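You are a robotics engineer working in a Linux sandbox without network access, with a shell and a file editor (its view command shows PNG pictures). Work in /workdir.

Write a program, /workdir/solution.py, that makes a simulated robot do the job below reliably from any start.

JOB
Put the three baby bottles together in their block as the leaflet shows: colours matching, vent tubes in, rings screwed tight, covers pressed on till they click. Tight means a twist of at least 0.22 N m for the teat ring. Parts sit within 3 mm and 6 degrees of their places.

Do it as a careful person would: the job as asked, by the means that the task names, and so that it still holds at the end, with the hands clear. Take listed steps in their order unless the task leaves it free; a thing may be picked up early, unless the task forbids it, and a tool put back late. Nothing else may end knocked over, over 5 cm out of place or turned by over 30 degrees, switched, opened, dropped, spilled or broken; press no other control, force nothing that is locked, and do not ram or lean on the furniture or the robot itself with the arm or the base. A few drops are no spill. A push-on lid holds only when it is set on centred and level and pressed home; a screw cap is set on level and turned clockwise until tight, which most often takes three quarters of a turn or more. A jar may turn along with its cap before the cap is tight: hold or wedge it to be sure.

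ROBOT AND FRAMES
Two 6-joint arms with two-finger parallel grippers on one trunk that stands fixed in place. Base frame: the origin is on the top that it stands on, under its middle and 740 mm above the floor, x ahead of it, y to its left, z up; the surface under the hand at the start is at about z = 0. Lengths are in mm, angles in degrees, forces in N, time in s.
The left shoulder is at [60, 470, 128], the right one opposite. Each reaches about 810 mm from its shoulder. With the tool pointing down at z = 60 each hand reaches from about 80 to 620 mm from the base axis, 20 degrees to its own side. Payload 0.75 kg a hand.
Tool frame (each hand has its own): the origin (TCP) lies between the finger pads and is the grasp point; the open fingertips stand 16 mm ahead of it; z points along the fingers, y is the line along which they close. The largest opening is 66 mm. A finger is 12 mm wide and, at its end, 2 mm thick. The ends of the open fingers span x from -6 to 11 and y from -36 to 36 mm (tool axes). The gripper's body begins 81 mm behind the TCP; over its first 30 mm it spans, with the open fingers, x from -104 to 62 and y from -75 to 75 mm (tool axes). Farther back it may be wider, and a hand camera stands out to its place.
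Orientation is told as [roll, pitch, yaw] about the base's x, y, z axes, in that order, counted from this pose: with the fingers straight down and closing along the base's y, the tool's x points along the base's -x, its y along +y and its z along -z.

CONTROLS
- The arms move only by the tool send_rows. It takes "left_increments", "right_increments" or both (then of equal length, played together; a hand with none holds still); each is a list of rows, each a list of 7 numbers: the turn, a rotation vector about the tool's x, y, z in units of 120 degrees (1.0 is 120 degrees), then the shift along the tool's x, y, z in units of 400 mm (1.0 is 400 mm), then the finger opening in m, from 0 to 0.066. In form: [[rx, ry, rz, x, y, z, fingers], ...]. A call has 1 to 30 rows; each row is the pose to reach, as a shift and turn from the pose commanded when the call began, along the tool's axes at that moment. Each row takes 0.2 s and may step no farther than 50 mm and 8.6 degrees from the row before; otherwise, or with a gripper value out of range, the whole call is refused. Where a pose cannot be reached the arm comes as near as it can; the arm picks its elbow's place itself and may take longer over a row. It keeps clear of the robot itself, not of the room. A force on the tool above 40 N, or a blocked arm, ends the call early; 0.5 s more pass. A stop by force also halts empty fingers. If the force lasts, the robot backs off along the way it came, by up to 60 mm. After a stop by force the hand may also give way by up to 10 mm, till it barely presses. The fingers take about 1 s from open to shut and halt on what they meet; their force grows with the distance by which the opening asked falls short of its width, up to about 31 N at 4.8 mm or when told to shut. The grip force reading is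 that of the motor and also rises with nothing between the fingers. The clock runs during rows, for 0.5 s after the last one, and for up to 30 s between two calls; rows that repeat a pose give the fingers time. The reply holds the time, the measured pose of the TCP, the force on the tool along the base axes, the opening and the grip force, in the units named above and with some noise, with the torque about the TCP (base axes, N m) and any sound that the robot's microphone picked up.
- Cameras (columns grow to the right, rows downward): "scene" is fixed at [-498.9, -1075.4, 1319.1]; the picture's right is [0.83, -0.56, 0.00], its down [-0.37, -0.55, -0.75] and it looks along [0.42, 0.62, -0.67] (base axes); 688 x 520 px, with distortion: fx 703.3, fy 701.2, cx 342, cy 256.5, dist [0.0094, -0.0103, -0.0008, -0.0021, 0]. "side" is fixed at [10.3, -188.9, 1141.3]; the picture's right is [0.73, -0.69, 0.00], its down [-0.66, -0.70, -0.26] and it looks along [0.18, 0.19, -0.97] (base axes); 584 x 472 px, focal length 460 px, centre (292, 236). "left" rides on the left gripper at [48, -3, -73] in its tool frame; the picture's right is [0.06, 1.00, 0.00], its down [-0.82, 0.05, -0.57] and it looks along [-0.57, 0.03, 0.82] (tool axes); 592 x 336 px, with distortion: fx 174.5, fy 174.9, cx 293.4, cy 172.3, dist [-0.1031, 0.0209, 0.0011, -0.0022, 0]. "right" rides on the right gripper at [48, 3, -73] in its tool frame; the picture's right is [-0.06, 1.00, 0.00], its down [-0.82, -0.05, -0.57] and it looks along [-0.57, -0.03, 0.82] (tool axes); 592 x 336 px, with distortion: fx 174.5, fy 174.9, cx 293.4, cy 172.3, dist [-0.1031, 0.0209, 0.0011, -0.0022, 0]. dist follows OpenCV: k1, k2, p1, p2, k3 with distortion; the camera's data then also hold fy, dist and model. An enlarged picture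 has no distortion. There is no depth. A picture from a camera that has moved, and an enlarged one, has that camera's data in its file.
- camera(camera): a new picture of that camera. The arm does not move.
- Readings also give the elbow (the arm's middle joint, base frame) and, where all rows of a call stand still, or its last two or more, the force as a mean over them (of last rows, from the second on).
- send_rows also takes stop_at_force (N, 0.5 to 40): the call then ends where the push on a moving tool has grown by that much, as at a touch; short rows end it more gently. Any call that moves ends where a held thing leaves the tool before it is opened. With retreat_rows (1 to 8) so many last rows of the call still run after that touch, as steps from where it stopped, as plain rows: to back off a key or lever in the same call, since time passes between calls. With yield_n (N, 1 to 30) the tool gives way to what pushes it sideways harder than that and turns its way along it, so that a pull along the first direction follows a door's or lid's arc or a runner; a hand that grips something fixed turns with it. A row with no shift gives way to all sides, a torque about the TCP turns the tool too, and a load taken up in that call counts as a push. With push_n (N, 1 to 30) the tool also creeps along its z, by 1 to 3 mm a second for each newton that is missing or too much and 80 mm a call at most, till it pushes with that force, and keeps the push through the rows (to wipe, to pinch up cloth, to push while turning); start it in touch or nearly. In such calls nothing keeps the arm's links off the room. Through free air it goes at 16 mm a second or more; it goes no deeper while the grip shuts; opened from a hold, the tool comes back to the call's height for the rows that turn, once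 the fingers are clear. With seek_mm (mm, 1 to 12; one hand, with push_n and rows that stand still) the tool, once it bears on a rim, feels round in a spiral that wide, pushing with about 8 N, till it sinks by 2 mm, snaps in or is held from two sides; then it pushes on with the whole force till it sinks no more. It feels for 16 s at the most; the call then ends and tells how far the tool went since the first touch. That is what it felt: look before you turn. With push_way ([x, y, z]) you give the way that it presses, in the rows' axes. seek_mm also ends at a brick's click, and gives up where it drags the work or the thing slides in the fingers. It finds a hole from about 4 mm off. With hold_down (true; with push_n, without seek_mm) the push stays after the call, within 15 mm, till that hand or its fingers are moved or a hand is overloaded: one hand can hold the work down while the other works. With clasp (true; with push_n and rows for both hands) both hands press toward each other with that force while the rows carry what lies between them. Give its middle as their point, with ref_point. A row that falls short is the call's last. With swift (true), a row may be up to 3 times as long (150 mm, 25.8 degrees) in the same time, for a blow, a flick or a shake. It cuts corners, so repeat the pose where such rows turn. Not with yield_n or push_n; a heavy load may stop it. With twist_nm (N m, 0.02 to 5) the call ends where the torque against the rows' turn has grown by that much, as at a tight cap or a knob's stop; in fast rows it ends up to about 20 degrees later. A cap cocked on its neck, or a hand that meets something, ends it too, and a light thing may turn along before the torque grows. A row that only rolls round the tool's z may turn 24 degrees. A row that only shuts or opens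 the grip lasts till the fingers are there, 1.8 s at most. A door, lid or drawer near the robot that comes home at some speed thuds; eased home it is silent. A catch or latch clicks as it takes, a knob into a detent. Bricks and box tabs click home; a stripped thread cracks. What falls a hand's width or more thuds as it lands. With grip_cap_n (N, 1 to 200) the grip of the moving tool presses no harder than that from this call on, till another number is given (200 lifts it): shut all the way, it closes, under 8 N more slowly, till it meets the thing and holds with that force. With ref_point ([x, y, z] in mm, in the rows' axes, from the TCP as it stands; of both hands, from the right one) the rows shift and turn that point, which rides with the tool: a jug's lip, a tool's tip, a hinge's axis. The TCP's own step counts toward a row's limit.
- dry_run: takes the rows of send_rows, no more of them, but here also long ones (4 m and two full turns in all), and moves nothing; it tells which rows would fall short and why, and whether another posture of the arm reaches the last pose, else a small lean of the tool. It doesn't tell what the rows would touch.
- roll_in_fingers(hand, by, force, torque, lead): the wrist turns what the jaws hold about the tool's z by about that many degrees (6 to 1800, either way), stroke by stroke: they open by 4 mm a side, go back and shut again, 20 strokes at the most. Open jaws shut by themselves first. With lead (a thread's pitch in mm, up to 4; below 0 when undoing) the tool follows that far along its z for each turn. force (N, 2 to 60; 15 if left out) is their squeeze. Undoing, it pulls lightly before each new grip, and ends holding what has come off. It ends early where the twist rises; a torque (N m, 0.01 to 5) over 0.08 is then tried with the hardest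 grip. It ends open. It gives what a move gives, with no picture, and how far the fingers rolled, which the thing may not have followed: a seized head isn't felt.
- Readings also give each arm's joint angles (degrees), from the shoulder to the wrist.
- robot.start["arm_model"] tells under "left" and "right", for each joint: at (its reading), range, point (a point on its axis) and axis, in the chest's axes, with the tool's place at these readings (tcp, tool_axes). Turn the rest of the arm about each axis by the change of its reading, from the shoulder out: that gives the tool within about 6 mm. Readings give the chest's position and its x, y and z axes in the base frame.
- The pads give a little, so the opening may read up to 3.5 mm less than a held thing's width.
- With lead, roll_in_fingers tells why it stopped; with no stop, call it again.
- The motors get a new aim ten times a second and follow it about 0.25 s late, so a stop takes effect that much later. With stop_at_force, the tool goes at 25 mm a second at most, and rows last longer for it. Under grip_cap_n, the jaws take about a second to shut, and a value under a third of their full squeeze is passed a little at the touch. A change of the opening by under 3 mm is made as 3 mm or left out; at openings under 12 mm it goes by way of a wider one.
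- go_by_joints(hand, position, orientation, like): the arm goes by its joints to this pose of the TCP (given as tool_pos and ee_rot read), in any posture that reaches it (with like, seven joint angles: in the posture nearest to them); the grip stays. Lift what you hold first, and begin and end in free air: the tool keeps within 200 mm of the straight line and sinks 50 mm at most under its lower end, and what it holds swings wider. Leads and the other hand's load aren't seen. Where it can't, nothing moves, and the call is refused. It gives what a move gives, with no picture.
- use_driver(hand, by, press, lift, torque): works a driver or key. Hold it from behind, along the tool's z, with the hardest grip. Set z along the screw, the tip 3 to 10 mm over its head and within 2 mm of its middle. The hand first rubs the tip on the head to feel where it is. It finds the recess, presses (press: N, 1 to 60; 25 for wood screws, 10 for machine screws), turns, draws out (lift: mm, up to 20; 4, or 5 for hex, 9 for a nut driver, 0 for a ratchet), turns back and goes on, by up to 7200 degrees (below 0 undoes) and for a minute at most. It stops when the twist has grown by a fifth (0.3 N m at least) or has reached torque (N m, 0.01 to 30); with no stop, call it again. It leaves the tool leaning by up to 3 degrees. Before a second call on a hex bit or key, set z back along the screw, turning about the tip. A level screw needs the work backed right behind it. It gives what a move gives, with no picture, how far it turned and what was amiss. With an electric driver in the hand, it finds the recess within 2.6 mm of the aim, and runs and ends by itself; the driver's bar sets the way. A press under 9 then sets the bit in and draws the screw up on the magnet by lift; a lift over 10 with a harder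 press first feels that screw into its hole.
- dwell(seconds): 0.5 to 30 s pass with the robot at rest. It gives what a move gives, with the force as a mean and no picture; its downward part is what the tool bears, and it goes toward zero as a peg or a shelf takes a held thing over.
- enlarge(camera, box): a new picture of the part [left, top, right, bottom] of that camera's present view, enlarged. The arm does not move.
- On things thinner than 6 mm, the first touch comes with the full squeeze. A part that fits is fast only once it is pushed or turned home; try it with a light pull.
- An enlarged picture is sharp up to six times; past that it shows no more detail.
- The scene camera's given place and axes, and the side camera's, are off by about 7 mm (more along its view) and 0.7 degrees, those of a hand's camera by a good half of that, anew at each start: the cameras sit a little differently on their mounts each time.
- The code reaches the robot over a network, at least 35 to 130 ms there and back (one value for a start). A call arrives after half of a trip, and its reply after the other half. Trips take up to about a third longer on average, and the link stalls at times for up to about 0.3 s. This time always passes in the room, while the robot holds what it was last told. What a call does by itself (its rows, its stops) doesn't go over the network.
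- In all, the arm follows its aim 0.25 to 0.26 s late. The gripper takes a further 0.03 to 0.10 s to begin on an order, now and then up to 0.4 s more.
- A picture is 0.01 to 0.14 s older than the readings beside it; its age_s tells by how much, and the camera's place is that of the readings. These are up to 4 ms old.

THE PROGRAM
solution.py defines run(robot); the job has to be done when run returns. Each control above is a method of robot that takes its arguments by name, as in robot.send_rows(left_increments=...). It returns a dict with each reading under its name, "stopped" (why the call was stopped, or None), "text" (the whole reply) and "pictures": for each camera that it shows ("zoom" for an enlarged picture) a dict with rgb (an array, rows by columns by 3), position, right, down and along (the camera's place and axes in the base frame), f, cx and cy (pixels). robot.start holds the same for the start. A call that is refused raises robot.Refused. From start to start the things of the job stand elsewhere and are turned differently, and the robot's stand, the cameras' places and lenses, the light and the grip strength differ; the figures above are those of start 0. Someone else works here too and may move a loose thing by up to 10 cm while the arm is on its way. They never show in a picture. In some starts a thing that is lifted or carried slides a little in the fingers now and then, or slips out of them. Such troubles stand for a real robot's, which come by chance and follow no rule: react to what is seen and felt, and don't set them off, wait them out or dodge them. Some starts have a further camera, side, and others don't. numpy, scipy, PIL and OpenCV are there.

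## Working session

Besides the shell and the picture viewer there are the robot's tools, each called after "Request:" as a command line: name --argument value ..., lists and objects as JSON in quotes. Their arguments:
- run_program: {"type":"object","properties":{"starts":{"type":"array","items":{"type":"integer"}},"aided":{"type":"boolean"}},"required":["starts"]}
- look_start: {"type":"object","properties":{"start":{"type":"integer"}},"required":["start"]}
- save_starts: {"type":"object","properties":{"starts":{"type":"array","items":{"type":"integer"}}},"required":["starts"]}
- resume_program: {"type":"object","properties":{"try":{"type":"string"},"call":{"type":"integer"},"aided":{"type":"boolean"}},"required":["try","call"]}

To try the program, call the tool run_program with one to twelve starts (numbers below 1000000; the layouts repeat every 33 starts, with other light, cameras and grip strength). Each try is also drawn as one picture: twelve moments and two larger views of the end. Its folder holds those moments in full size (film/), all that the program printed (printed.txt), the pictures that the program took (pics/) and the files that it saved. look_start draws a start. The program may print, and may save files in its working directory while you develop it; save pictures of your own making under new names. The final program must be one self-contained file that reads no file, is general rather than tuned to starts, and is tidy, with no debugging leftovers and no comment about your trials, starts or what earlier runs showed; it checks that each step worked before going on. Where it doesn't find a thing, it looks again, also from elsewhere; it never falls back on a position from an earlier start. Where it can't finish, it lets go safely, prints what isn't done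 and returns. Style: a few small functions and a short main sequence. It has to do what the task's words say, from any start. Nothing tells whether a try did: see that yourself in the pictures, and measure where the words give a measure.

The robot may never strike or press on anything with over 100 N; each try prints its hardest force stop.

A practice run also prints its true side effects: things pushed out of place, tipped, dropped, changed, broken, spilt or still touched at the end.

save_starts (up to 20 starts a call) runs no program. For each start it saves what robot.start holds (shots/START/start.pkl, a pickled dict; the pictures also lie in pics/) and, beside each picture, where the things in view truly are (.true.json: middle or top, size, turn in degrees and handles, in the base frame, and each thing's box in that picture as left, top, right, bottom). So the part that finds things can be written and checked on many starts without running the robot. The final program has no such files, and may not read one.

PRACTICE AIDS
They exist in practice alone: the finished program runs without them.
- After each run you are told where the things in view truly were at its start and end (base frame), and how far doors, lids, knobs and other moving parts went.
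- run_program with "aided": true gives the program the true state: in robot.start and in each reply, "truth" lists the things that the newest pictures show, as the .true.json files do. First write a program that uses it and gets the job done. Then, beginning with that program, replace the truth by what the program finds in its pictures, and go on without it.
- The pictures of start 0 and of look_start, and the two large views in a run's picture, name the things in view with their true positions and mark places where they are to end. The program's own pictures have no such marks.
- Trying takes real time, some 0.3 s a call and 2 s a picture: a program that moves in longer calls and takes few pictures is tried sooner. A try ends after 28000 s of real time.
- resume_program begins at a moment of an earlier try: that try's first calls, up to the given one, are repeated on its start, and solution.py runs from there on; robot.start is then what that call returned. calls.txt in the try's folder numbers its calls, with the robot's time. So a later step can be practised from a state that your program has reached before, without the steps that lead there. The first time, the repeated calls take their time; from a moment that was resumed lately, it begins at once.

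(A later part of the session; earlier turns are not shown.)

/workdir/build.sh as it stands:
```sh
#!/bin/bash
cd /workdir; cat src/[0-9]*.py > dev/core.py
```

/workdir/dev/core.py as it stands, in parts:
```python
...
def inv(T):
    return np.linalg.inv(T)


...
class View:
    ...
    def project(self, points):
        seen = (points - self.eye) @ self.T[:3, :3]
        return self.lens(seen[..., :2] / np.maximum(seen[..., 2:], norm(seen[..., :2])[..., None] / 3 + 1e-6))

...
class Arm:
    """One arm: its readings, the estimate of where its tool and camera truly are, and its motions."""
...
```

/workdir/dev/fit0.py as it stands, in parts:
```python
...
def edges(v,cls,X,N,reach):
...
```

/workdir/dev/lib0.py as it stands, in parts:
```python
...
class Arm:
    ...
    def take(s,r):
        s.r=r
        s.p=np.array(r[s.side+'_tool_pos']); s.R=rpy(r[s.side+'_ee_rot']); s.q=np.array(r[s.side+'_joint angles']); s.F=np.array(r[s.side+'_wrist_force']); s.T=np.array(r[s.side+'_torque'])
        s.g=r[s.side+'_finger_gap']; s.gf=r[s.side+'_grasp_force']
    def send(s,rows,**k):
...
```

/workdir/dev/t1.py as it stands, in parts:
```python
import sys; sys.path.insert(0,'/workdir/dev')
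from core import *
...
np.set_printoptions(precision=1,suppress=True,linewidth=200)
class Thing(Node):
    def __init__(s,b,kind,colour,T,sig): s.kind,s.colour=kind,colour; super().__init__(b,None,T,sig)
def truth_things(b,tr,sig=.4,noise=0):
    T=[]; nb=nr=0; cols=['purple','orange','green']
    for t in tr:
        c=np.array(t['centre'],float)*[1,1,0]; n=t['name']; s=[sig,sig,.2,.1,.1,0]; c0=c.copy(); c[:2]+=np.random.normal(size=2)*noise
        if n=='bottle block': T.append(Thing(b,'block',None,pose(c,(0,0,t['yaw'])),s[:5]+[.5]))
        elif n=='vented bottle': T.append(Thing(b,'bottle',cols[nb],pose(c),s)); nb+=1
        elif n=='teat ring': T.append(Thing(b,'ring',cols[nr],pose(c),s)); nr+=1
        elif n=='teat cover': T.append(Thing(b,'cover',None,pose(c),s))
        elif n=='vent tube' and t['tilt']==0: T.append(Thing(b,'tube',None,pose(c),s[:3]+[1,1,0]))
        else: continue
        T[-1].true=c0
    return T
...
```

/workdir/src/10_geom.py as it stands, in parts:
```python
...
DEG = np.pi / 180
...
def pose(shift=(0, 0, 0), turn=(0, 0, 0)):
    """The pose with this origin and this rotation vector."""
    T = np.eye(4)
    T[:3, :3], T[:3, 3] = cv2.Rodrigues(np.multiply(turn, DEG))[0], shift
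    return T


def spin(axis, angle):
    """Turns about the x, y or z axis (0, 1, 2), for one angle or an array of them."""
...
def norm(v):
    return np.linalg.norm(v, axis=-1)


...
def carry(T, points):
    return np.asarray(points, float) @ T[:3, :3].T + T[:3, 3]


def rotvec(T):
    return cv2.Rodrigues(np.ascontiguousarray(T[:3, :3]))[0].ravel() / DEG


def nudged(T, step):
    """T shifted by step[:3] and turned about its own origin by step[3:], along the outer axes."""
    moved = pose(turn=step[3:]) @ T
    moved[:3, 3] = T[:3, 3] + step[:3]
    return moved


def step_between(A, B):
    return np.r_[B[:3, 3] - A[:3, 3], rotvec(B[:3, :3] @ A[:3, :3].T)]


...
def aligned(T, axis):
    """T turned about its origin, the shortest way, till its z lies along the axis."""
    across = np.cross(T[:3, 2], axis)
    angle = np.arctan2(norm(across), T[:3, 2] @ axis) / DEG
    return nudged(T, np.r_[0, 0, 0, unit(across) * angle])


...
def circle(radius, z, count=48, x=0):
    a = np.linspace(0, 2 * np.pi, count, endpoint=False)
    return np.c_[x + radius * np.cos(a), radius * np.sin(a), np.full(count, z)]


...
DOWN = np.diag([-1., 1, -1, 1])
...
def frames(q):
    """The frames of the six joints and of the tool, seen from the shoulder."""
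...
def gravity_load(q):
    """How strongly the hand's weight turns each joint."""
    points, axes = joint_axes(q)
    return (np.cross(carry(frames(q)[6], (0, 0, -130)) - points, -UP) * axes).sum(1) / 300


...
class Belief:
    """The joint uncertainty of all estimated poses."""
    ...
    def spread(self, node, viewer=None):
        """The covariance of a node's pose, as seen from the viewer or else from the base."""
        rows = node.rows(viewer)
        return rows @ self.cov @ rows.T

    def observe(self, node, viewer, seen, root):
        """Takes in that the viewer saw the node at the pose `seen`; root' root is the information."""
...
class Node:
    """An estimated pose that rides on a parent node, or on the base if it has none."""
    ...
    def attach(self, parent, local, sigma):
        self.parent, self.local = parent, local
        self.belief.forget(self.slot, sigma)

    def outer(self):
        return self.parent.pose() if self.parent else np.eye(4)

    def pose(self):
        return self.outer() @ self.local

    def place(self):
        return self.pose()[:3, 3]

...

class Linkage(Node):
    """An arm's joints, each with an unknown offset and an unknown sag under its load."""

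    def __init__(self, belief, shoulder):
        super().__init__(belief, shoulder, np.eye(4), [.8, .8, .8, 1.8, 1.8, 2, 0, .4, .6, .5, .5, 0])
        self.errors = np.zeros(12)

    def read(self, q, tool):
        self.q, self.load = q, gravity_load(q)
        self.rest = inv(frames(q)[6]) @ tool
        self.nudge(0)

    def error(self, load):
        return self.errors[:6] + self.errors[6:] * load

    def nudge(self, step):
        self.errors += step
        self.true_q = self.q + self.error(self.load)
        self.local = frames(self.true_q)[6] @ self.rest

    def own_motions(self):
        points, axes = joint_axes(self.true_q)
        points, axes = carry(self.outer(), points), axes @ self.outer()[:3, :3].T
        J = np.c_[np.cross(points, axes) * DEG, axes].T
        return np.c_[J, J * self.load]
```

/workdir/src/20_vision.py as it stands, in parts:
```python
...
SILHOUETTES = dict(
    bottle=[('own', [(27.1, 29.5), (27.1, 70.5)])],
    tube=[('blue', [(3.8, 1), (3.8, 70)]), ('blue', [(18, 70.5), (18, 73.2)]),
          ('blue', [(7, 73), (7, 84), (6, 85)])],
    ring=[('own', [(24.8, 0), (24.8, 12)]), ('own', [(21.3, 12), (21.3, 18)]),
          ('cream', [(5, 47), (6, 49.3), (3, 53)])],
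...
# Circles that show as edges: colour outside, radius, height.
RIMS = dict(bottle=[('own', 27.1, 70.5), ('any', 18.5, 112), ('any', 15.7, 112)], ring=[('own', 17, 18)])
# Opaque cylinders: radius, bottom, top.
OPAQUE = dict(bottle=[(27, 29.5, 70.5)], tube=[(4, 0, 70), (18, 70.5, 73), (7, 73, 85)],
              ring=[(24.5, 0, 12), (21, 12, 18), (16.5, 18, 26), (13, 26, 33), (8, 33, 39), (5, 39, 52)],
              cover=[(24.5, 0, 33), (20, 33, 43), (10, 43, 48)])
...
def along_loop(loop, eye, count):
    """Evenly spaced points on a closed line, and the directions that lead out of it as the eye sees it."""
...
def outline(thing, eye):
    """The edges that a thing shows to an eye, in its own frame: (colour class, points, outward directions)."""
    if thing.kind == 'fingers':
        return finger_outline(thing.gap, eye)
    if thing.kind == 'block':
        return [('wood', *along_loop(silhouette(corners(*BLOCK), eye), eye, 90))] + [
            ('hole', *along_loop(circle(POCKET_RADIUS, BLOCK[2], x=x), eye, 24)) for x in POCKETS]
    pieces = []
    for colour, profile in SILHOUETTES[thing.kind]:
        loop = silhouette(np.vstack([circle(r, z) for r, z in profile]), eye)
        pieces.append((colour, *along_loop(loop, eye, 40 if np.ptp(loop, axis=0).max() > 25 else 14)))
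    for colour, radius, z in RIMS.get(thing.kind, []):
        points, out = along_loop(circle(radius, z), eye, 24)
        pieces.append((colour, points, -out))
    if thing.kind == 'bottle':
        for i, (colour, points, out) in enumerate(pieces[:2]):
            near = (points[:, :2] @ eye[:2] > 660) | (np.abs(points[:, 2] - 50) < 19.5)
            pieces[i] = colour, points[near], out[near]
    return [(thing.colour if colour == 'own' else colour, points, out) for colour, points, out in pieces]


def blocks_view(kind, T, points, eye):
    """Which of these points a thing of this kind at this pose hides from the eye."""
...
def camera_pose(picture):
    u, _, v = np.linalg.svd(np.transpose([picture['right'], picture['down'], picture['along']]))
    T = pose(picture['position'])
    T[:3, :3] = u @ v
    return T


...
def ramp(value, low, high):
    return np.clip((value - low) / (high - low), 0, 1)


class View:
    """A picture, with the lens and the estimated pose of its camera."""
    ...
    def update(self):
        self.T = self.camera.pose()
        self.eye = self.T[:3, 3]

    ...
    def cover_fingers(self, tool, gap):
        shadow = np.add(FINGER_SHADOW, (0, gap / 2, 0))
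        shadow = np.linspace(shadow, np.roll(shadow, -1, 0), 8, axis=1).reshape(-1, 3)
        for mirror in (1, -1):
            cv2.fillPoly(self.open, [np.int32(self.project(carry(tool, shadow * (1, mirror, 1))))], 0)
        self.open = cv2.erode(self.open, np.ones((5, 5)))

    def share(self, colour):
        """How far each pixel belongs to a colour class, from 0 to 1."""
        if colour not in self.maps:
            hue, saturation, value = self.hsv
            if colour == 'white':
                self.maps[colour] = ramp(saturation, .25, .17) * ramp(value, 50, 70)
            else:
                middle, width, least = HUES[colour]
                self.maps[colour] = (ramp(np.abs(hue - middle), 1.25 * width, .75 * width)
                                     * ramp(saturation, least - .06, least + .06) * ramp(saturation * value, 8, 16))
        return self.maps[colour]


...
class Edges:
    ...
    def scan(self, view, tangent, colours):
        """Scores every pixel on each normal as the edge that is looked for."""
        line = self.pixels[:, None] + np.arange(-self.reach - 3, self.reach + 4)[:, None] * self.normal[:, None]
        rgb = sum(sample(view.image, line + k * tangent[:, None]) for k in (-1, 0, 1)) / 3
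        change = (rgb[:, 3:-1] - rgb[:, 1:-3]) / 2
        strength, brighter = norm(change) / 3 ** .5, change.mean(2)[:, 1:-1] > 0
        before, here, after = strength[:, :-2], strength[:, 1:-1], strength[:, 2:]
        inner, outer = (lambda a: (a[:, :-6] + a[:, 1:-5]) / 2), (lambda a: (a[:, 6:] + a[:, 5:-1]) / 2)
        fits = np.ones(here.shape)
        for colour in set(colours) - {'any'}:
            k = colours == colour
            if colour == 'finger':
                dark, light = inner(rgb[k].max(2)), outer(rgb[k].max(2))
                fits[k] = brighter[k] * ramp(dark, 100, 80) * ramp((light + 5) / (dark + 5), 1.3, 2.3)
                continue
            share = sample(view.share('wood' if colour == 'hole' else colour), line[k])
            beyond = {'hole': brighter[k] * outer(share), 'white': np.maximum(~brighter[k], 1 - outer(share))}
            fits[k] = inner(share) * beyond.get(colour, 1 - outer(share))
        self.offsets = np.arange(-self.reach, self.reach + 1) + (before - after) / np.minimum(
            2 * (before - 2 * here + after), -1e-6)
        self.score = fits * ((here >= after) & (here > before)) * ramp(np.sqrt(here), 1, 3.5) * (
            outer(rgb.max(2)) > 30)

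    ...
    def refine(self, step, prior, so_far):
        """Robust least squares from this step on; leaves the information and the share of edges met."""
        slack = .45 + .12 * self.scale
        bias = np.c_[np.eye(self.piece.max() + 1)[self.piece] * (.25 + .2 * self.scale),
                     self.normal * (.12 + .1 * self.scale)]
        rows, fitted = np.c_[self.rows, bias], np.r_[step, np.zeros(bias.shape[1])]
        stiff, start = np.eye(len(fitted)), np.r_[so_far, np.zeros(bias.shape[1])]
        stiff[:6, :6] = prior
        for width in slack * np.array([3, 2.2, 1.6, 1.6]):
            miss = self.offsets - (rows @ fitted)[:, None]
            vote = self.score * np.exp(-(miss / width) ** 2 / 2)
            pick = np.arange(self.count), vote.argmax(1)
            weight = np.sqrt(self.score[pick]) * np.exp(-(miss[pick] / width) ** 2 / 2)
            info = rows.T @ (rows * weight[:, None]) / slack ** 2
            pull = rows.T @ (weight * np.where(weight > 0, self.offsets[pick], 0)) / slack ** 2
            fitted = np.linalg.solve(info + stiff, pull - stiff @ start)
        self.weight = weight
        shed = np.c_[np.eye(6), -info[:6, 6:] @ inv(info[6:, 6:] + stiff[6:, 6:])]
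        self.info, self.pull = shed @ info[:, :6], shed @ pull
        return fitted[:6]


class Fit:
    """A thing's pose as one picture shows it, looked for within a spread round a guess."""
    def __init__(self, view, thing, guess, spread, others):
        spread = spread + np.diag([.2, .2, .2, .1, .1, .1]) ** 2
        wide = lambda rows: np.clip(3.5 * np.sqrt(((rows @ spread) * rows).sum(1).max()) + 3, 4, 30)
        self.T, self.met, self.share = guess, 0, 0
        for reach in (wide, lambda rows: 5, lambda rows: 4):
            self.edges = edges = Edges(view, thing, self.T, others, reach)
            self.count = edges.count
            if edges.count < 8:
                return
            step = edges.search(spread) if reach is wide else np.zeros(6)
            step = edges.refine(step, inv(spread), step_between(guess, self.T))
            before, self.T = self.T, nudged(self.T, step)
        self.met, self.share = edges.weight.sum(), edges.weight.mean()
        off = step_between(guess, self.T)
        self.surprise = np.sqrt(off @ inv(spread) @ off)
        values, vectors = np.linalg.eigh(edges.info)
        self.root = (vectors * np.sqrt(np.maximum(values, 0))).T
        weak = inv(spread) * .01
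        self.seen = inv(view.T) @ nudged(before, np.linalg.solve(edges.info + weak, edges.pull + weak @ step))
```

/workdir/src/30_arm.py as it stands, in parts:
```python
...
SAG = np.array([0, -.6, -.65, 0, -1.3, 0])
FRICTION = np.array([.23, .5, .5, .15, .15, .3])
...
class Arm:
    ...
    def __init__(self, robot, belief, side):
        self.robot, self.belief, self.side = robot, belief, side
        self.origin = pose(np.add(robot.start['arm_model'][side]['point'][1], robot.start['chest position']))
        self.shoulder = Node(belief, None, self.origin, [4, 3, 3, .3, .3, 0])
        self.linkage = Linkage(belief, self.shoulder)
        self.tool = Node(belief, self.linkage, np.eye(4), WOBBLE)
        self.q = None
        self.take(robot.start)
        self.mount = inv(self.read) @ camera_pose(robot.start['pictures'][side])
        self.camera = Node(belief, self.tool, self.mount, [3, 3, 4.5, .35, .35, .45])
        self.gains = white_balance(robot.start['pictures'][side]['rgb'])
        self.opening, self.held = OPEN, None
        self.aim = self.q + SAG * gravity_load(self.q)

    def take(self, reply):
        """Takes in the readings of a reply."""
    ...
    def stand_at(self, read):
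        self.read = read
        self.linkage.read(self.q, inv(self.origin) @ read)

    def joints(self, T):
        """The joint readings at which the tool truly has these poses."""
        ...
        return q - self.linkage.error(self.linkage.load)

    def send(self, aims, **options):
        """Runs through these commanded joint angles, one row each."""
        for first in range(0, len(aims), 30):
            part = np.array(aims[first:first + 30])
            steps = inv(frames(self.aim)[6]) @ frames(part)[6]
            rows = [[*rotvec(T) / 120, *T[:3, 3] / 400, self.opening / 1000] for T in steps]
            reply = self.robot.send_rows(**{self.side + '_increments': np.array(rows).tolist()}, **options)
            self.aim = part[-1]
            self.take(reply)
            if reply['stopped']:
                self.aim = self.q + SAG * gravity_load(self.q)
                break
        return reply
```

View /workdir/v/a.png

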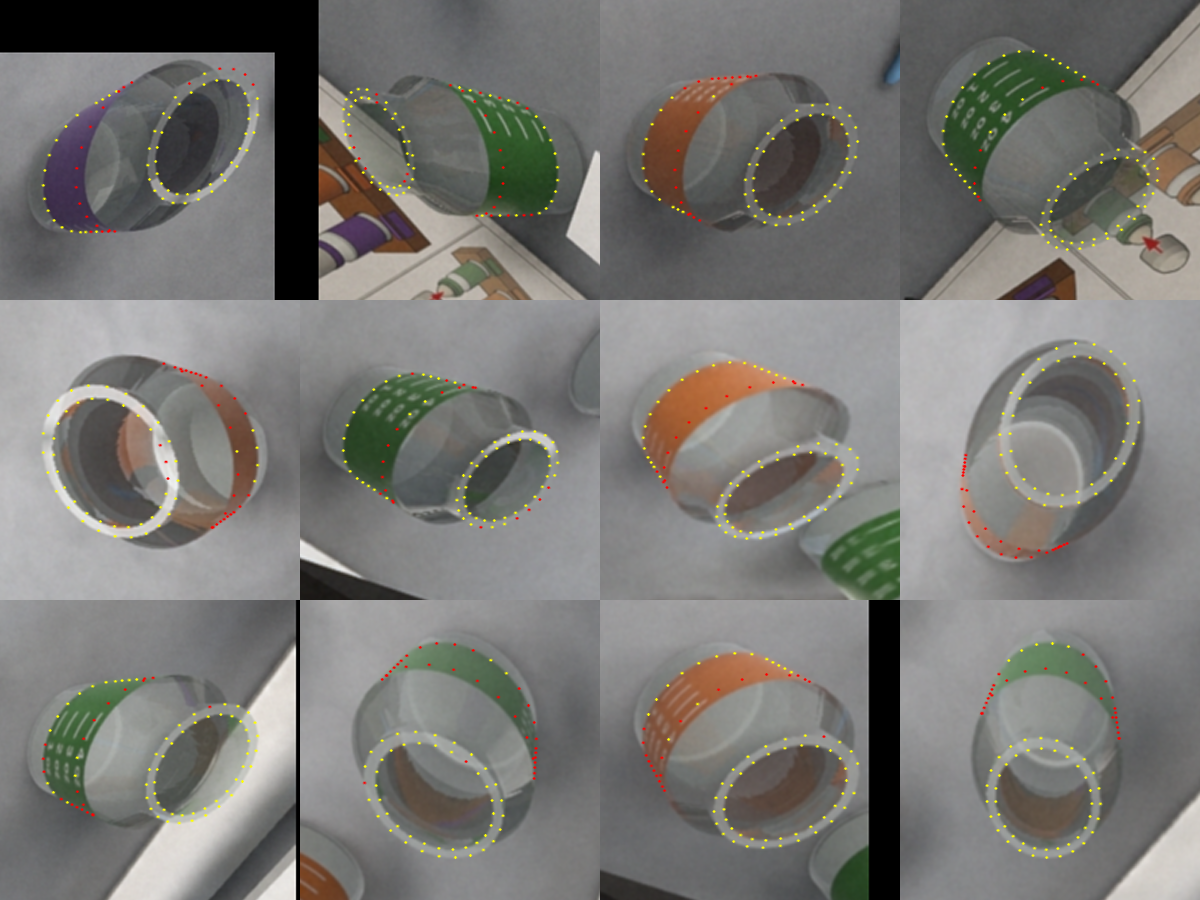

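```bash
cd /workdir; python3 - <<'E'
import re
p='src/20_vision.py'; s=open(p).read()
s=s.replace("(27.1, 29.5), (27.1, 70.5)","(27.1, 29.5), (27.1, 76)").replace("('own', 27.1, 70.5)","('own', 27.1, 76)").replace("[(27, 29.5, 70.5)]","[(27, 29.5, 76)]").replace("np.abs(points[:, 2] - 50) < 19.5","np.abs(points[:, 2] - 52.7) < 22")
s=s.replace("""        pieces.append((colour, *along_loop(loop, eye, 40 if np.ptp(loop, axis=0).max() > 25 else 14)))
""","""        points, out = along_loop(loop, eye, 40 if np.ptp(loop, axis=0).max() > 25 else 14)
        inside = blocks_view(thing.kind, np.eye(4), 2 * (points + 1.5 * out) - eye, eye)
        pieces += [(colour, points[~inside], out[~inside]), ('faint', points[inside], out[inside])]
""")
s=s.replace("""        for i, (colour, points, out) in enumerate(pieces[:2]):""","""        for i, (colour, points, out) in enumerate(pieces[:3]):""")
s=s.replace("set(colours) - {'any'}","set(colours) - {'any', 'faint'}")
s=s.replace("fits = np.ones(here.shape)","self.counted = colours != 'faint'\n        fits = np.ones(here.shape) * np.where(self.counted, 1, .5)[:, None]")
s=s.replace("""            beyond = {'hole': brighter[k] * outer(share), 'white': np.maximum(~brighter[k], 1 - outer(share))}
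            fits[k] = inner(share) * beyond.get(colour, 1 - outer(share))
""","""            drop = ramp(inner(share) - outer(share), .05, .3)
            beyond = {'hole': brighter[k] * outer(share), 'white': np.maximum(~brighter[k], drop)}
            fits[k] = ramp(inner(share), .1, .4) * beyond.get(colour, np.maximum(drop, .3))
""")
s=s.replace("* ramp(saturation, least - .06, least + .06) * ramp(saturation * value, 8, 16))","* ramp(saturation, .4 * least, 1.4 * least) * ramp(saturation * value, 6, 14))")
s=s.replace("self.met, self.share = edges.weight.sum(), edges.weight.mean()","self.met = edges.weight[edges.counted].sum()\n        self.share = self.met / max(edges.counted.sum(), 1)")
s=s.replace("        self.weight = weight\n","        self.weight, self.left = weight, self.offsets[pick] - self.rows @ fitted[:6]\n")
open(p,'w').write(s)
E
./build.sh; cat > dev/t3.py <<'E'
from t1 import *
from collections import defaultdict
res=defaultdict(list); sh=defaultdict(list)
for s in(4,5,23):
    st,data,LOG=pickle.load(open(f'runs/005_start{s}/data.pkl','rb'))
    rb=type('R',(),dict(start=st)); b=Belief(); arms={s:Arm(rb,b,s) for s in('left','right')}; things=truth_things(b,st['truth'],.4)
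    for a in arms.values():
        a.fingers=Node(b,a.tool,np.eye(4),[.15,.15,.15,.05,.05,.05]); a.fingers.kind='fingers'
    for n,d in enumerate(data):
        a=arms[d['side']]; a.take(d['r']); a.stand_at(camera_pose(d['pic'])@inv(a.mount))
        for key in('pic','zoom'):
            v=View(d[key],a.camera,a.gains); a.fingers.gap=a.gap
            f=Fit(v,a.fingers,a.fingers.pose(),b.spread(a.fingers,a.camera),[])
            if f.share>.5: b.observe(a.fingers,a.camera,f.seen,f.root); v.update()
            v.cover_fingers(a.tool.pose(),a.gap)
            for t in things:
                f=Fit(v,t,t.pose(),b.spread(t,a.camera),[(o.kind,o.pose()) for o in things if o is not t])
                if f.count>30: sh[t.kind,t.colour,key].append(f.share)
                if f.share>.5 and f.met>15 and f.surprise<5:
                    b.observe(t,a.camera,f.seen,f.root); v.update(); e=f.edges
                    for i in set(e.piece):
                        k=(e.piece==i)&(e.weight>.3)
                        if k.sum()>4: res[t.kind,int(i)].append((e.scale,np.mean(e.left[k]),e.weight[e.piece==i].mean()))
for k in sorted(res):
    a=np.array(res[k]); c=np.linalg.lstsq(np.c_[a[:,0],a[:,0]*0+1],a[:,1],rcond=None)[0]; print(k,len(a),'mm %.2f px %.2f  sd %.2f w %.2f'%(*c,np.std(a[:,1]-c[0]*a[:,0]-c[1]),a[:,2].mean()))
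for k in sorted(sh,key=str): print(k,np.int32(np.percentile(sh[k],[5,25,50,90])*100),end='; ')
E
python3 dev/t3.py
```

```text
('block', 0) 228 mm 0.15 px -0.33  sd 0.43 w 0.78
('block', 1) 154 mm 0.29 px -0.42  sd 0.39 w 0.80
('block', 2) 167 mm -0.03 px -0.24  sd 0.26 w 0.86
('block', 3) 177 mm -0.04 px -0.32  sd 0.26 w 0.83
('bottle', 0) 219 mm 0.32 px -0.43  sd 0.25 w 0.72
('bottle', 2) 185 mm 0.33 px 1.11  sd 0.54 w 0.60
('bottle', 3) 194 mm -0.42 px 0.66  sd 0.56 w 0.73
('bottle', 4) 196 mm -0.24 px 0.32  sd 0.46 w 0.81
('cover', 0) 373 mm 0.08 px -0.34  sd 0.10 w 0.85
('ring', 0) 288 mm 0.11 px -0.10  sd 0.19 w 0.84
('ring', 2) 190 mm 0.62 px 0.26  sd 0.62 w 0.50
('ring', 3) 263 mm 0.33 px -0.10  sd 1.29 w 0.44
('ring', 4) 153 mm -0.08 px -0.05  sd 0.22 w 0.79
('ring', 5) 67 mm 0.54 px -0.90  sd 0.38 w 0.52
('ring', 6) 276 mm 0.11 px -0.21  sd 0.30 w 0.78
('tube', 0) 176 mm -0.10 px 0.06  sd 0.27 w 0.77
('tube', 2) 178 mm -0.01 px -0.25  sd 0.28 w 0.90
('tube', 4) 59 mm -0.55 px 0.03  sd 0.26 w 0.87
('tube', 5) 158 mm 0.04 px -0.09  sd 0.39 w 0.54
('block', None, 'pic') [70 77 82 89]; ('block', None, 'zoom') [65 71 77 90]; ('bottle', 'green', 'pic') [51 61 66 72]; ('bottle', 'green', 'zoom') [59 66 72 79]; ('bottle', 'orange', 'pic') [60 64 73 83]; ('bottle', 'orange', 'zoom') [65 73 79 85]; ('bottle', 'purple', 'pic') [44 58 67 78]; ('bottle', 'purple', 'zoom') [61 67 70 80]; ('cover', None, 'pic') [65 76 83 96]; ('cover', None, 'zoom') [77 85 91 97]; ('ring', 'green', 'pic') [45 62 70 80]; ('ring', 'green', 'zoom') [64 67 77 86]; ('ring', 'orange', 'pic') [63 74 78 85]; ('ring', 'orange', 'zoom') [72 74 80 86]; ('ring', 'purple', 'pic') [60 65 68 78]; ('ring', 'purple', 'zoom') [66 70 74 85]; ('tube', None, 'pic') [33 70 86 93]; ('tube', None, 'zoom') [70 79 84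 90]; 
```

```bash
cd /workdir; sed -i 's/(27.1, 29.5), (27.1, 76)/(27.2, 30), (27.2, 78)/; s/(.own., 27.1, 76)/('"'"'own'"'"', 27.2, 78)/; s/\[(27, 29.5, 76)\]/[(27, 30, 78)]/; s/points\[:, 2\] - 52.7) < 22/points[:, 2] - 54) < 23/; s/(21.3, 12), (21.3, 18)/(22, 12), (22, 18)/; s/(21, 12, 18)/(21.7, 12, 18)/; s/(.any., 18.5, 112), (.any., 15.7, 112)/('"'"'any'"'"', 18.5, 112), ('"'"'any'"'"', 15.7, 112)/' src/20_vision.py; ./build.sh; python3 dev/t3.py | grep -E "^\('(bottle|ring)', [0-9]"
```

```text
('bottle', 0) 218 mm 0.20 px -0.38  sd 0.23 w 0.70
('bottle', 2) 192 mm 0.13 px 0.70  sd 0.33 w 0.64
('bottle', 3) 194 mm -0.40 px 0.60  sd 0.54 w 0.73
('bottle', 4) 196 mm -0.20 px 0.31  sd 0.41 w 0.81
('ring', 0) 292 mm 0.17 px -0.15  sd 0.18 w 0.84
('ring', 2) 223 mm 0.04 px 0.42  sd 0.64 w 0.48
('ring', 3) 257 mm -0.22 px 0.28  sd 1.09 w 0.48
('ring', 4) 151 mm -0.05 px -0.04  sd 0.22 w 0.80
('ring', 5) 67 mm 0.69 px -1.17  sd 0.40 w 0.52
('ring', 6) 277 mm 0.05 px -0.14  sd 0.30 w 0.78
```

```bash
cd /workdir; python3 - <<'E'
p='src/30_arm.py'; s=open(p).read()
i=s.index("    def send(self")
s=s[:i]+'''    def send(self, aims, **options):
        """Runs through these commanded joint angles, one row each."""
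        for first in range(0, len(aims), 30):
            part = np.array(aims[first:first + 30])
            steps = inv(frames(self.aim)[6]) @ frames(part)[6]
            rows = [[*rotvec(T) / 120, *T[:3, 3] / 400, self.opening / 1000] for T in steps]
            reply = self.robot.send_rows(**{self.side + '_increments': np.array(rows).tolist()}, **options)
            self.aim = part[-1]
            self.take(reply)
            if reply['stopped']:
                self.aim = self.q + SAG * gravity_load(self.q)
                break
        return reply

    def follow(self, path, stride=40, **options):
        """Moves through these joint readings, aiming past each by the joints' sag and friction."""
        aims, last = [self.aim], self.q
        lag = self.aim - self.q - SAG * gravity_load(self.q)
        for q in path:
            way = np.sign(q - last)
            lag = np.where(np.abs(q - last) > .04, way * np.clip(way * lag, FRICTION, 2 * FRICTION + .3), lag)
            goal, last = q + SAG * gravity_load(q) + lag, q
            swing = frames(np.linspace(aims[-1], goal, 9))[6]
            pace = max(norm(step_between(a, b).reshape(2, 3) / [[stride], [7.5]]).max()
                       for a, b in zip(swing, swing[1:]))
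            aims += list(np.linspace(aims[-1], goal, int(8 * pace) + 2)[1:])
        return self.send(aims[1:], **options)

    def straight(self, T, stride=20, **options):
        """Moves the tool along a straight line to this true pose."""
        now = self.tool.pose()
        step = step_between(now, T)
        count = int(max(norm(step[:3]) / (.8 * stride), norm(step[3:]) / 5)) + 1
        line = np.array([nudged(now, step * (i + 1) / count) for i in range(count)])
        return self.follow(self.joints(line), stride, **options)

    def settle(self, T, within=.6, tries=4):
        """Corrects the tool's pose till it is this near to T."""
        for _ in range(tries):
            off = step_between(self.tool.pose(), T)
            if norm(off[:2]) < within and abs(off[2]) < 1.5 * within and norm(off[3:]) < within:
                break
            self.straight(T)

    def fingers_to(self, opening, **options):
        self.opening = opening
        return self.send([self.aim], **options)
'''
s=s.replace("        self.gains =","        self.fingers = Thing(belief, 'fingers', None, self.tool, np.eye(4), [.15, .15, .15, .05, .05, .05])\n        self.gains =")
open(p,'w').write(s)
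p='src/10_geom.py'; s=open(p).read()
s=s.replace('''class Linkage(Node):''','''class Thing(Node):
    """A part, with its kind and colour."""

    def __init__(self, belief, kind, colour, parent, local, sigma):
        super().__init__(belief, parent, local, sigma)
        self.kind, self.colour = kind, colour


class Linkage(Node):''')
open(p,'w').write(s)
E
./build.sh
cat > dev/h.py <<'E'
import sys; sys.path.insert(0,'/workdir/dev')
from core import *
import pickle,time
np.set_printoptions(precision=1,suppress=True,linewidth=200)
NAMES={'bottle block':'block','vented bottle':'bottle','teat ring':'ring','teat cover':'cover','vent tube':'tube'}
MID=dict(block=15,bottle=56,ring=26.5,cover=24.5,tube=42.5)
class Wrap:
    def __init__(s,robot): s.robot=robot; s.start=robot.start; s.n=0; s.truth=robot.start.get('truth',[]); s.Refused=robot.Refused
    def __getattr__(s,name):
        if name.startswith('__'): raise AttributeError
        def f(**k):
            r=getattr(s.robot,name)(**k); s.n+=1; s.last=r
            if r.get('truth'): s.truth=r['truth']
            known=('clock','left','right','chest')
            extra=[l for l in r['text'].split('\n') if not l.startswith(known) and l.strip()]
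            if name not in('camera','enlarge') and (extra or r['stopped']): print('  #%d %s: %s'%(s.n,name,' | '.join(extra)[:400]))
            return r
        return f
    def __getstate__(s): return dict(n=s.n,truth=s.truth)
    def __setstate__(s,d): s.__dict__.update(d)
def overlay(view,fits,k=2):
    im=np.clip(view.image[:,:,::-1],0,255)*(.6+.4*view.open[:,:,None]); im=cv2.resize(im.astype(np.uint8),None,fx=k,fy=k,interpolation=cv2.INTER_CUBIC)
    for f in fits:
        if f.count>=8 and hasattr(f.edges,'weight'):
            for u,w in zip(f.edges.pixels,f.edges.weight): cv2.circle(im,tuple(np.int32(((u+.5)*k-.5)*16)),8*k,(0,255,255) if w>.4 else (0,0,255),-1,cv2.LINE_AA,4)
            cv2.putText(im,'%.2f'%f.share,tuple(np.int32(f.edges.pixels.mean(0)*k)),0,.4,(255,255,0),1)
    return im
class W:
    def __init__(s,robot):
        s.robot=Wrap(robot); s.b=b=Belief(); s.arms={k:Arm(s.robot,b,k) for k in('left','right')}; s.things=[]; nb=nr=0; cols=['purple','orange','green']
        for t in robot.start['truth']:
            if t['name'] not in NAMES or t['tilt']>0: continue
            k=NAMES[t['name']]; c=np.array(t['centre'],float)*[1,1,0]; col=None
            if k=='bottle': col=cols[nb]; nb+=1
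            if k=='ring': col=cols[nr]; nr+=1
            s.things.append(Thing(b,k,col,None,pose(c,(0,0,t['yaw'])),[.5,.5,.2,.1,.1,.5]))
    def get(s,kind,col=None,near=None):
        L=[t for t in s.things if t.kind==kind and (col is None or t.colour==col)]
        return L[0] if near is None else min(L,key=lambda t:norm(t.place()[:2]-near))
    def look(s,a,at=None,r=60,tag=''):
        if at is None: pic=s.robot.camera(camera=a.side)['pictures'][a.side]
        else:
            a.view.update(); u=a.view.project(np.array(at)+np.vstack([np.eye(3),-np.eye(3)])*r); c=u.mean(0); h=min(max(np.ptp(u[:,1])/2,np.ptp(u[:,0])/2*336/592,30),130); w=h*592/336
            c=np.clip(c,[w,h],[592-w,336-h]); pic=s.robot.enlarge(camera=a.side,box=[int(c[0]-w),int(c[1]-h),int(c[0]+w),int(c[1]+h)])['pictures']['zoom']
        a.stand_at(camera_pose(pic)@inv(a.mount)); v=View(pic,a.camera,a.gains); fits=[]; b=s.b; txt=''
        if at is None: a.view=v
        if not a.held:
            a.fingers.gap=a.gap; f=Fit(v,a.fingers,a.fingers.pose(),b.spread(a.fingers,a.camera),[]); fits.append(f)
            if f.share>.5: b.observe(a.fingers,a.camera,f.seen,f.root); v.update()
        v.cover_fingers(a.tool.pose(),a.gap)
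        for t in s.things:
            f=Fit(v,t,t.pose(),b.spread(t,a.camera),[(o.kind,o.pose()) for o in s.things if o is not t]); fits.append(f)
            if f.share>.45 and f.met>12 and f.surprise<5: b.observe(t,a.camera,f.seen,f.root); v.update()
            if t is a.held: txt='held %.2f n%d %s'%(f.share,f.count,s.inhand(a))
        if tag: cv2.imwrite('o_%03d_%s.png'%(s.robot.n,tag),overlay(v,fits,1)); print('#%d'%s.robot.n,tag,txt)
    def inhand(s,a):
        L=a.held.local; return '%s ax %s'%(L[:3,3],L[:2,2]/DEG)
    def true(s,t):
        c=carry(t.pose(),(0,0,MID[t.kind])); L=[u for u in s.robot.truth if NAMES.get(u['name'])==t.kind]
        if not L: return 'unseen'
        u=min(L,key=lambda u:norm(u['centre']-c)); return '%s est %s true %s yaw %d tilt %d'%(t.kind,c,np.array(u['centre']),u['yaw'],u['tilt'])
    def scene(s,*ts):
        s.robot.camera(camera='side')
        print('   ','; '.join(s.true(t) for t in ts))
    def shot(s,p,cam='scene',r=90):
        pic=s.robot.start['pictures'][cam]; n=type('N',(),dict(pose=lambda x:camera_pose(pic)))(); v=View(pic,n,np.float32(1)); u=v.project(np.array([p],float))[0]; h=r*pic['f']/norm(p-v.eye)
        s.robot.enlarge(camera=cam,box=[int(u[0]-h*1.3),int(u[1]-h),int(u[0]+h*1.3),int(u[1]+h)])
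    def save(s,name):
        for a in s.arms.values(): a.view.maps={}
        pickle.dump(s,open('ck_%s.pkl'%name,'wb')); print('checkpoint',name,s.robot.n)
    @staticmethod
    def load(robot,path,start):
        s=pickle.load(open(path,'rb')); s.robot.robot=robot; s.robot.Refused=robot.Refused; s.robot.start=pickle.load(open(f'/workdir/shots/{start}/start.pkl','rb')); return s
def down(a,p,pitch=0,roll=0):
    d=np.array(p)-a.origin[:3,3]; return pose(p)@spin(2,np.arctan2(d[1],d[0])/DEG)@spin(1,-pitch)@spin(2,roll)@DOWN
def go(a,T,**k):
    q=a.joints(T); assert np.isfinite(q).all(),('unreachable',T[:3,3]); return a.follow([q],**k)
def up(T,dz): return pose((0,0,dz))@T
def show(a,tag=''): print('#%d'%a.robot.n,tag,'p',a.tool.place(),'F',a.force,'T',np.array(a.reply[a.side+'_torque'])*10,'gap',a.gap,a.reply[a.side+'_grasp_force'],'t',a.reply['clock'])
def grab(w,a,t,h,roll=0,pitch=0,hover=50,cap=200):
    G=lambda: down(a,t.place()+[0,0,h],pitch,roll)@pose((-2,0,0))
    go(a,up(G(),hover)); w.look(a); w.look(a,carry(t.pose(),(0,0,MID[t.kind])),tag='pre'+t.kind); a.settle(up(G(),hover),1.5,1)
    a.straight(up(G(),4)); a.settle(G(),.8); print('off',step_between(a.tool.pose(),G())); a.fingers_to(0,grip_cap_n=cap); show(a,'shut')
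    L=inv(a.tool.pose())@t.pose(); print('before',L[:3,3]); t.attach(a.tool,L,[1.5,1,1,1.5,1.5,0]); a.held=t
def release(w,a,parent=None,sig=(1,1,1,1,1,0),opening=66):
    t=a.held; T=t.pose(); a.fingers_to(opening); t.attach(parent,inv(parent.pose())@T if parent else T,sig); a.held=None
def tool_for(a,T):
    t=a.held; now=t.pose(); want=aligned(now,T[:3,2]); want[:3,3]=T[:3,3]; return want@inv(t.local)
E
cat > solution.py <<'E'
import sys; sys.path.insert(0,'/workdir/dev')
from h import *
def run(robot):
    w=W(robot); L,R=w.arms['left'],w.arms['right']
    for a,sg in((L,1),(R,-1)):
        w.look(a)
        for p,pi,ro in(((330,300*sg,290),15,0),((250,130*sg,280),25,30),((300,430*sg,280),0,-30*sg)):
            go(a,down(a,p,pi,ro)); w.look(a)
    blk=w.get('block'); bot=w.get('bottle','orange')
    go(R,down(R,(330,-120,250))); grab(w,R,bot,112,hover=40)
    R.straight(up(R.tool.pose(),70)); w.look(R,tag='bottle'); w.scene(bot)
    seat=lambda z: blk.pose()@pose((0,0,z))
    go(R,down(R,seat(112+55)[:3,3])@pose((-2,0,0))); w.look(R,tag='above'); R.settle(tool_for(R,seat(36))); w.look(R,tag='above2'); R.settle(tool_for(R,seat(34)),.4); w.scene(bot,blk); show(R,'above')
    w.save('a')
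    for z in(28,20,10,5):
        R.straight(tool_for(R,seat(z)),10); show(R,'z%d'%z)
    w.scene(bot,blk); release(w,R,blk); R.straight(up(R.tool.pose(),45)); w.look(R,tag='placed'); w.scene(bot,blk); print(bot.local[:3,3])
    go(R,down(R,(300,-300,250))); w.save('b')
    tube=w.get('tube',near=(376,80)); go(L,down(L,(350,120,230))); grab(w,L,tube,90,hover=40,cap=15)
    L.straight(up(L.tool.pose(),130)); w.look(L,tag='tube'); w.look(L,carry(tube.pose(),(0,0,45)),45,tag='tubez'); w.scene(tube)
    neck=lambda z: bot.pose()@pose((0,0,z))
    go(L,down(L,neck(112+10+90)[:3,3])); w.look(L,tag='above'); L.straight(tool_for(L,neck(50))); w.look(L,tag='in'); L.settle(tool_for(L,neck(45)));  w.scene(tube)
    L.straight(tool_for(L,neck(40)),10); show(L,'down'); w.scene(tube); release(w,L,bot,opening=40); L.straight(up(L.tool.pose(),45)); w.look(L,tag='placed'); w.scene(tube,bot); print(tube.local[:3,3])
    go(L,down(L,(300,300,250))); w.shot(neck(100)[:3,3]); w.save('c')
    ring=w.get('ring','orange'); grab(w,R,ring,18,hover=60)
    R.straight(up(R.tool.pose(),150)); w.look(R,tag='ring'); w.scene(ring)
    go(R,down(R,neck(112+25+18)[:3,3])); w.look(R,tag='above'); R.settle(tool_for(R,neck(118)),.4); w.look(R,tag='above2'); R.settle(tool_for(R,neck(115)),.4); w.scene(ring,bot,blk); w.save('d')
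    for z in(110,106,102):
        R.straight(tool_for(R,neck(z)),10); show(R,'z%d'%z); w.scene(ring)
    w.shot(neck(100)[:3,3]); w.save('e')
E
python3 -c "import solution"
```

```text
(no output)
```

Request:
run_program --starts '[2]' --aided true

```text
start 2: the program ran to its end; ended at 95 s after 107 calls; force stops 0; side effects: feed orange ring is still touched; picture: runs/009_start2/film.png
truly, at the start (base frame, mm): bottle block middle [181.0, -27.0, 15.0], turned -76.0 degrees; vented bottle middle [129.0, 274.0, 56.0], turned -119.0 degrees; vent tube middle [146.0, 389.0, 53.0], turned -101.0 degrees; vented bottle middle [332.0, -97.0, 56.0], turned 174.0 degrees; vent tube middle [376.0, 80.0, 43.0], turned 152.0 degrees; vented bottle middle [245.0, 348.0, 56.0], turned -83.0 degrees; vent tube middle [323.0, 427.0, 43.0], turned 68.0 degrees; teat ring middle [318.0, -219.0, 27.0], turned -161.0 degrees; teat cover middle [152.0, -353.0, 25.0], turned 148.0 degrees; teat ring middle [295.0, -301.0, 27.0], turned 178.0 degrees; teat cover middle [436.0, -454.0, 25.0], turned 99.0 degrees; teat ring middle [108.0, -250.0, 27.0], turned -106.0 degrees; teat cover middle [228.0, -437.0, 25.0], turned -130.0 degrees; bottle leaflet middle [539.0, -146.0, 133.0], turned -83.0 degrees; tube stand middle [355.0, 280.0, 42.0], turned -90.0 degrees
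truly, at the end (base frame, mm): bottle block middle [181.0, -27.0, 15.0], turned -76.0 degrees; vented bottle middle [129.0, 274.0, 56.0], turned -119.0 degrees; vent tube middle [146.0, 389.0, 53.0], turned -101.0 degrees; vented bottle middle [180.0, -27.0, 64.0], turned -166.0 degrees; vent tube middle [181.0, -26.0, 93.0], turned 125.0 degrees; vented bottle middle [245.0, 348.0, 56.0], turned -83.0 degrees; vent tube middle [323.0, 427.0, 43.0], turned 68.0 degrees; teat ring middle [318.0, -219.0, 27.0], turned -161.0 degrees; teat cover middle [152.0, -353.0, 25.0], turned 148.0 degrees; teat ring middle [180.0, -26.0, 140.0], turned -147.0 degrees; teat cover middle [436.0, -454.0, 25.0], turned 99.0 degrees; teat ring middle [108.0, -250.0, 27.0], turned -106.0 degrees; teat cover middle [228.0, -437.0, 25.0], turned -130.0 degrees; tube stand middle [355.0, 280.0, 42.0], turned -90.0 degrees; bottle leaflet middle [539.0, -146.0, 133.0], turned -83.0 degrees; spare teats box middle [675.0, 470.0, 75.0], turned -83.0 degrees
 36.0
#40 z10 p [181.1 -24.5 122.5] F [0.3 0.2 2.2] T [-1.4 -0.6  1. ] gap 35.6 32.3 t 37.0
#41 z5 p [181.1 -24.4 122.4] F [ 0.9  0.9 11.1] T [-3.4  1.1  1. ] gap 35.6 32.5 t 37.8
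    bottle est [180.4 -27.   64.1] true [180. -26.  64.] yaw -166 tilt 0; block est [181.  -26.8  14.7] true [181. -27.  15.] yaw -76 tilt 0
#45 placed 
    bottle est [179.7 -26.7  64.2] true [180. -26.  64.] yaw -166 tilt 0; block est [181.  -26.9  14.6] true [181. -27.  15.] yaw -76 tilt 0
[-0.3 -1.9  8.6]
checkpoint b 47
#51 pretube 
off [-2.2 -0.8  1.5  0.1  0.2 -0. ]
#58 shut p [379.6  78.4  91.3] F [-1.5  1.5  0. ] T [-1.1  0.1 -0.8] gap 12.8 15.4 t 56.2
before [ 3.8 -1.8 91. ]
#60 tube held 0.76 n38 [ 5.6 -1.  91.5] ax [0.4 0.7]
#61 tubez held 0.66 n35 [ 6.1 -1.1 91.4] ax [0.2 0.8]
    tube est [375.   81.9 172.3] true [373.  83. 174.] yaw 153 tilt 1
#64 above held 0.81 n38 [ 6.  -1.3 91.4] ax [0.3 0.9]
#66 in held 0.78 n29 [ 6.  -1.3 91.5] ax [0.2 0.9]
    tube est [181.6 -25.6  93.7] true [182. -28.  94.] yaw 127 tilt 0
#72 down p [183.4 -32.6 141.4] F [  4.3 -13.7   3.3] T [ 0.8  1.1 -0.3] gap 12.8 15.6 t 67.2
    tube est [182.  -26.2  92.5] true [183. -28.  93.] yaw 127 tilt 0
#76 placed 
    tube est [180.8 -28.2  92.6] true [180. -29.  93.] yaw 127 tilt 0; bottle est [180.4 -26.4  64.4] true [180. -26.  64.] yaw -166 tilt 0
[-0.8  1.1 41.8]
checkpoint c 79
#82 prering 
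off [ 0.7  0.1  0.1 -0.1 -0.1 -0.2]
#87 shut p [ 297.3 -300.1   18.9] F [-0.6 -0.3  0. ] T [ 1.1 -0.3 -1.3] gap 48.2 32.7 t 80.7
before [ 3.1  0.5 19. ]
#89 ring held 0.79 n70 [ 2.1 -0.1 19. ] ax [-1.2  0. ]
    ring est [ 294.9 -298.9  176.3] true [ 294. -299.  178.] yaw 177 tilt 0
#92 above held 0.75 n70 [ 2.  -0.1 19.1] ax [-0.9  0. ]
#97 above2 held 0.78 n70 [ 1.9 -0.1 19.1] ax [-0.9  0. ]
    ring est [180.9 -26.9 149.5] true [180. -26. 150.] yaw -144 tilt 1; bottle est [180.2 -26.4  64.3] true [181. -26.  64.] yaw -166 tilt 1; block est [181.  -26.9  14.6] true [181. -27.  15.] yaw -76 tilt 0
checkpoint d 100
#101 z110 p [181.2 -24.8 141.6] F [2.1 6.8 6. ] T [-1.8  0.7  0.9] gap 48.2 33.0 t 92.3
    ring est [180.9 -26.5 149. ] true [180. -26. 150.] yaw -144 tilt 1
#103 z106 p [181.4 -25.6 132.1] F [0.8 0.2 6.2] T [0.3 0.4 0.6] gap 47.6 30.6 t 93.7
    ring est [181.1 -27.3 139.5] true [180. -26. 140.] yaw -147 tilt 1
#105 z102 p [181.3 -25.5 132.1] F [ 1.4 -2.3  8.5] T [-1.3 -0.7  0.8] gap 47.6 30.8 t 94.6
    ring est [181.  -27.2 139.5] true [180. -26. 140.] yaw -147 tilt 1
checkpoint e 107
```

```bash
cd /workdir/runs/009_start2; head -22 printed.txt; tail -3 calls.txt; ls pics | tail -5; cat > /workdir/dev/mont.py <<'E'
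import sys,cv2,numpy as np
cols=int(sys.argv[1]); W=int(sys.argv[2]); ims=[]
for f in sys.argv[3:]:
    im=cv2.imread(f); im=cv2.resize(im,(W,int(im.shape[0]*W/im.shape[1])),interpolation=cv2.INTER_AREA); cv2.putText(im,f.split('/')[-1][:-4],(3,12),0,.4,(0,255,0),1); ims.append(im)
rows=[]
for i in range(0,len(ims),cols):
    r=ims[i:i+cols]; h=max(x.shape[0] for x in r); r=[np.pad(x,((0,h-x.shape[0]),(0,0),(0,0))) for x in r]; r+=[r[0]*0]*(cols-len(r)); rows.append(np.hstack(r))
cv2.imwrite('/workdir/v/a.png',np.vstack(rows))
E
ls o_*; python3 /workdir/dev/mont.py 2 592 o_*_bottle.png o_*above2.png o_*_tube.png o_*_in.png o_*_ring.png
```

```text
#18 prebottle 
off [-0.9  0.2  0.2 -0.1  0.1  0.5]
#24 shut p [333.2 -94.6 114.4] F [ 2.6  2.8 -0.1] T [0.2 0.3 0.6] gap 35.6 32.6 t 25.2
before [  3.3  -0.7 114.5]
#26 bottle held 0.60 n61 [  3.4  -0.1 114.4] ax [-0.6 -0. ]
    bottle est [331.9 -96.3 123.3] true [332. -97. 124.] yaw 173 tilt 0
#29 above held 0.68 n61 [  3.4   0.2 114.4] ax [-0.6 -0.2]
#32 above2 held 0.74 n61 [  3.3   0.4 114.3] ax [-0.5 -0.3]
    bottle est [180.9 -24.6  91.3] true [181. -24.  91.] yaw -166 tilt 0; block est [181.  -26.8  14.7] true [181. -27.  15.] yaw -76 tilt 0
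#37 above p [181.6 -22.5 149.6] F [1.6 8.8 1.4] T [-0.9  0.8 -1.1] gap 35.6 33.1 t 34.0
checkpoint a 37
#38 z28 p [182.  -24.6 138.7] F [0.5 1.4 2.1] T [-0.8  0.4 -0.6] gap 35.6 32.1 t 35.1
#39 z20 p [181.7 -24.2 132.7] F [ 1.5 -0.4  1.9] T [-1.6  0.   1.1] gap 35.6 32.4 t 36.0
#40 z10 p [181.1 -24.5 122.5] F [0.3 0.2 2.2] T [-1.4 -0.6  1. ] gap 35.6 32.3 t 37.0
#41 z5 p [181.1 -24.4 122.4] F [ 0.9  0.9 11.1] T [-3.4  1.1  1. ] gap 35.6 32.5 t 37.8
    bottle est [180.4 -27.   64.1] true [180. -26.  64.] yaw -166 tilt 0; block est [181.  -26.8  14.7] true [181. -27.  15.] yaw -76 tilt 0
#45 placed 
    bottle est [179.7 -26.7  64.2] true [180. -26.  64.] yaw -166 tilt 0; block est [181.  -26.9  14.6] true [181. -27.  15.] yaw -76 tilt 0
[-0.3 -1.9  8.6]
checkpoint b 47
#51 pretube 
off [-2.2 -0.8  1.5  0.1  0.2 -0. ]
105 94.6 s send_rows
106 94.8 s camera
107 94.9 s enlarge
119_side.png
121_side.json
121_side.png
122_zoom.json
122_zoom.png
o_018_prebottle.png
o_026_bottle.png
o_029_above.png
o_032_above2.png
o_045_placed.png
o_051_pretube.png
o_060_tube.png
o_061_tubez.png
o_064_above.png
o_066_in.png
o_076_placed.png
o_082_prering.png
o_089_ring.png
o_092_above.png
o_097_above2.png
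```

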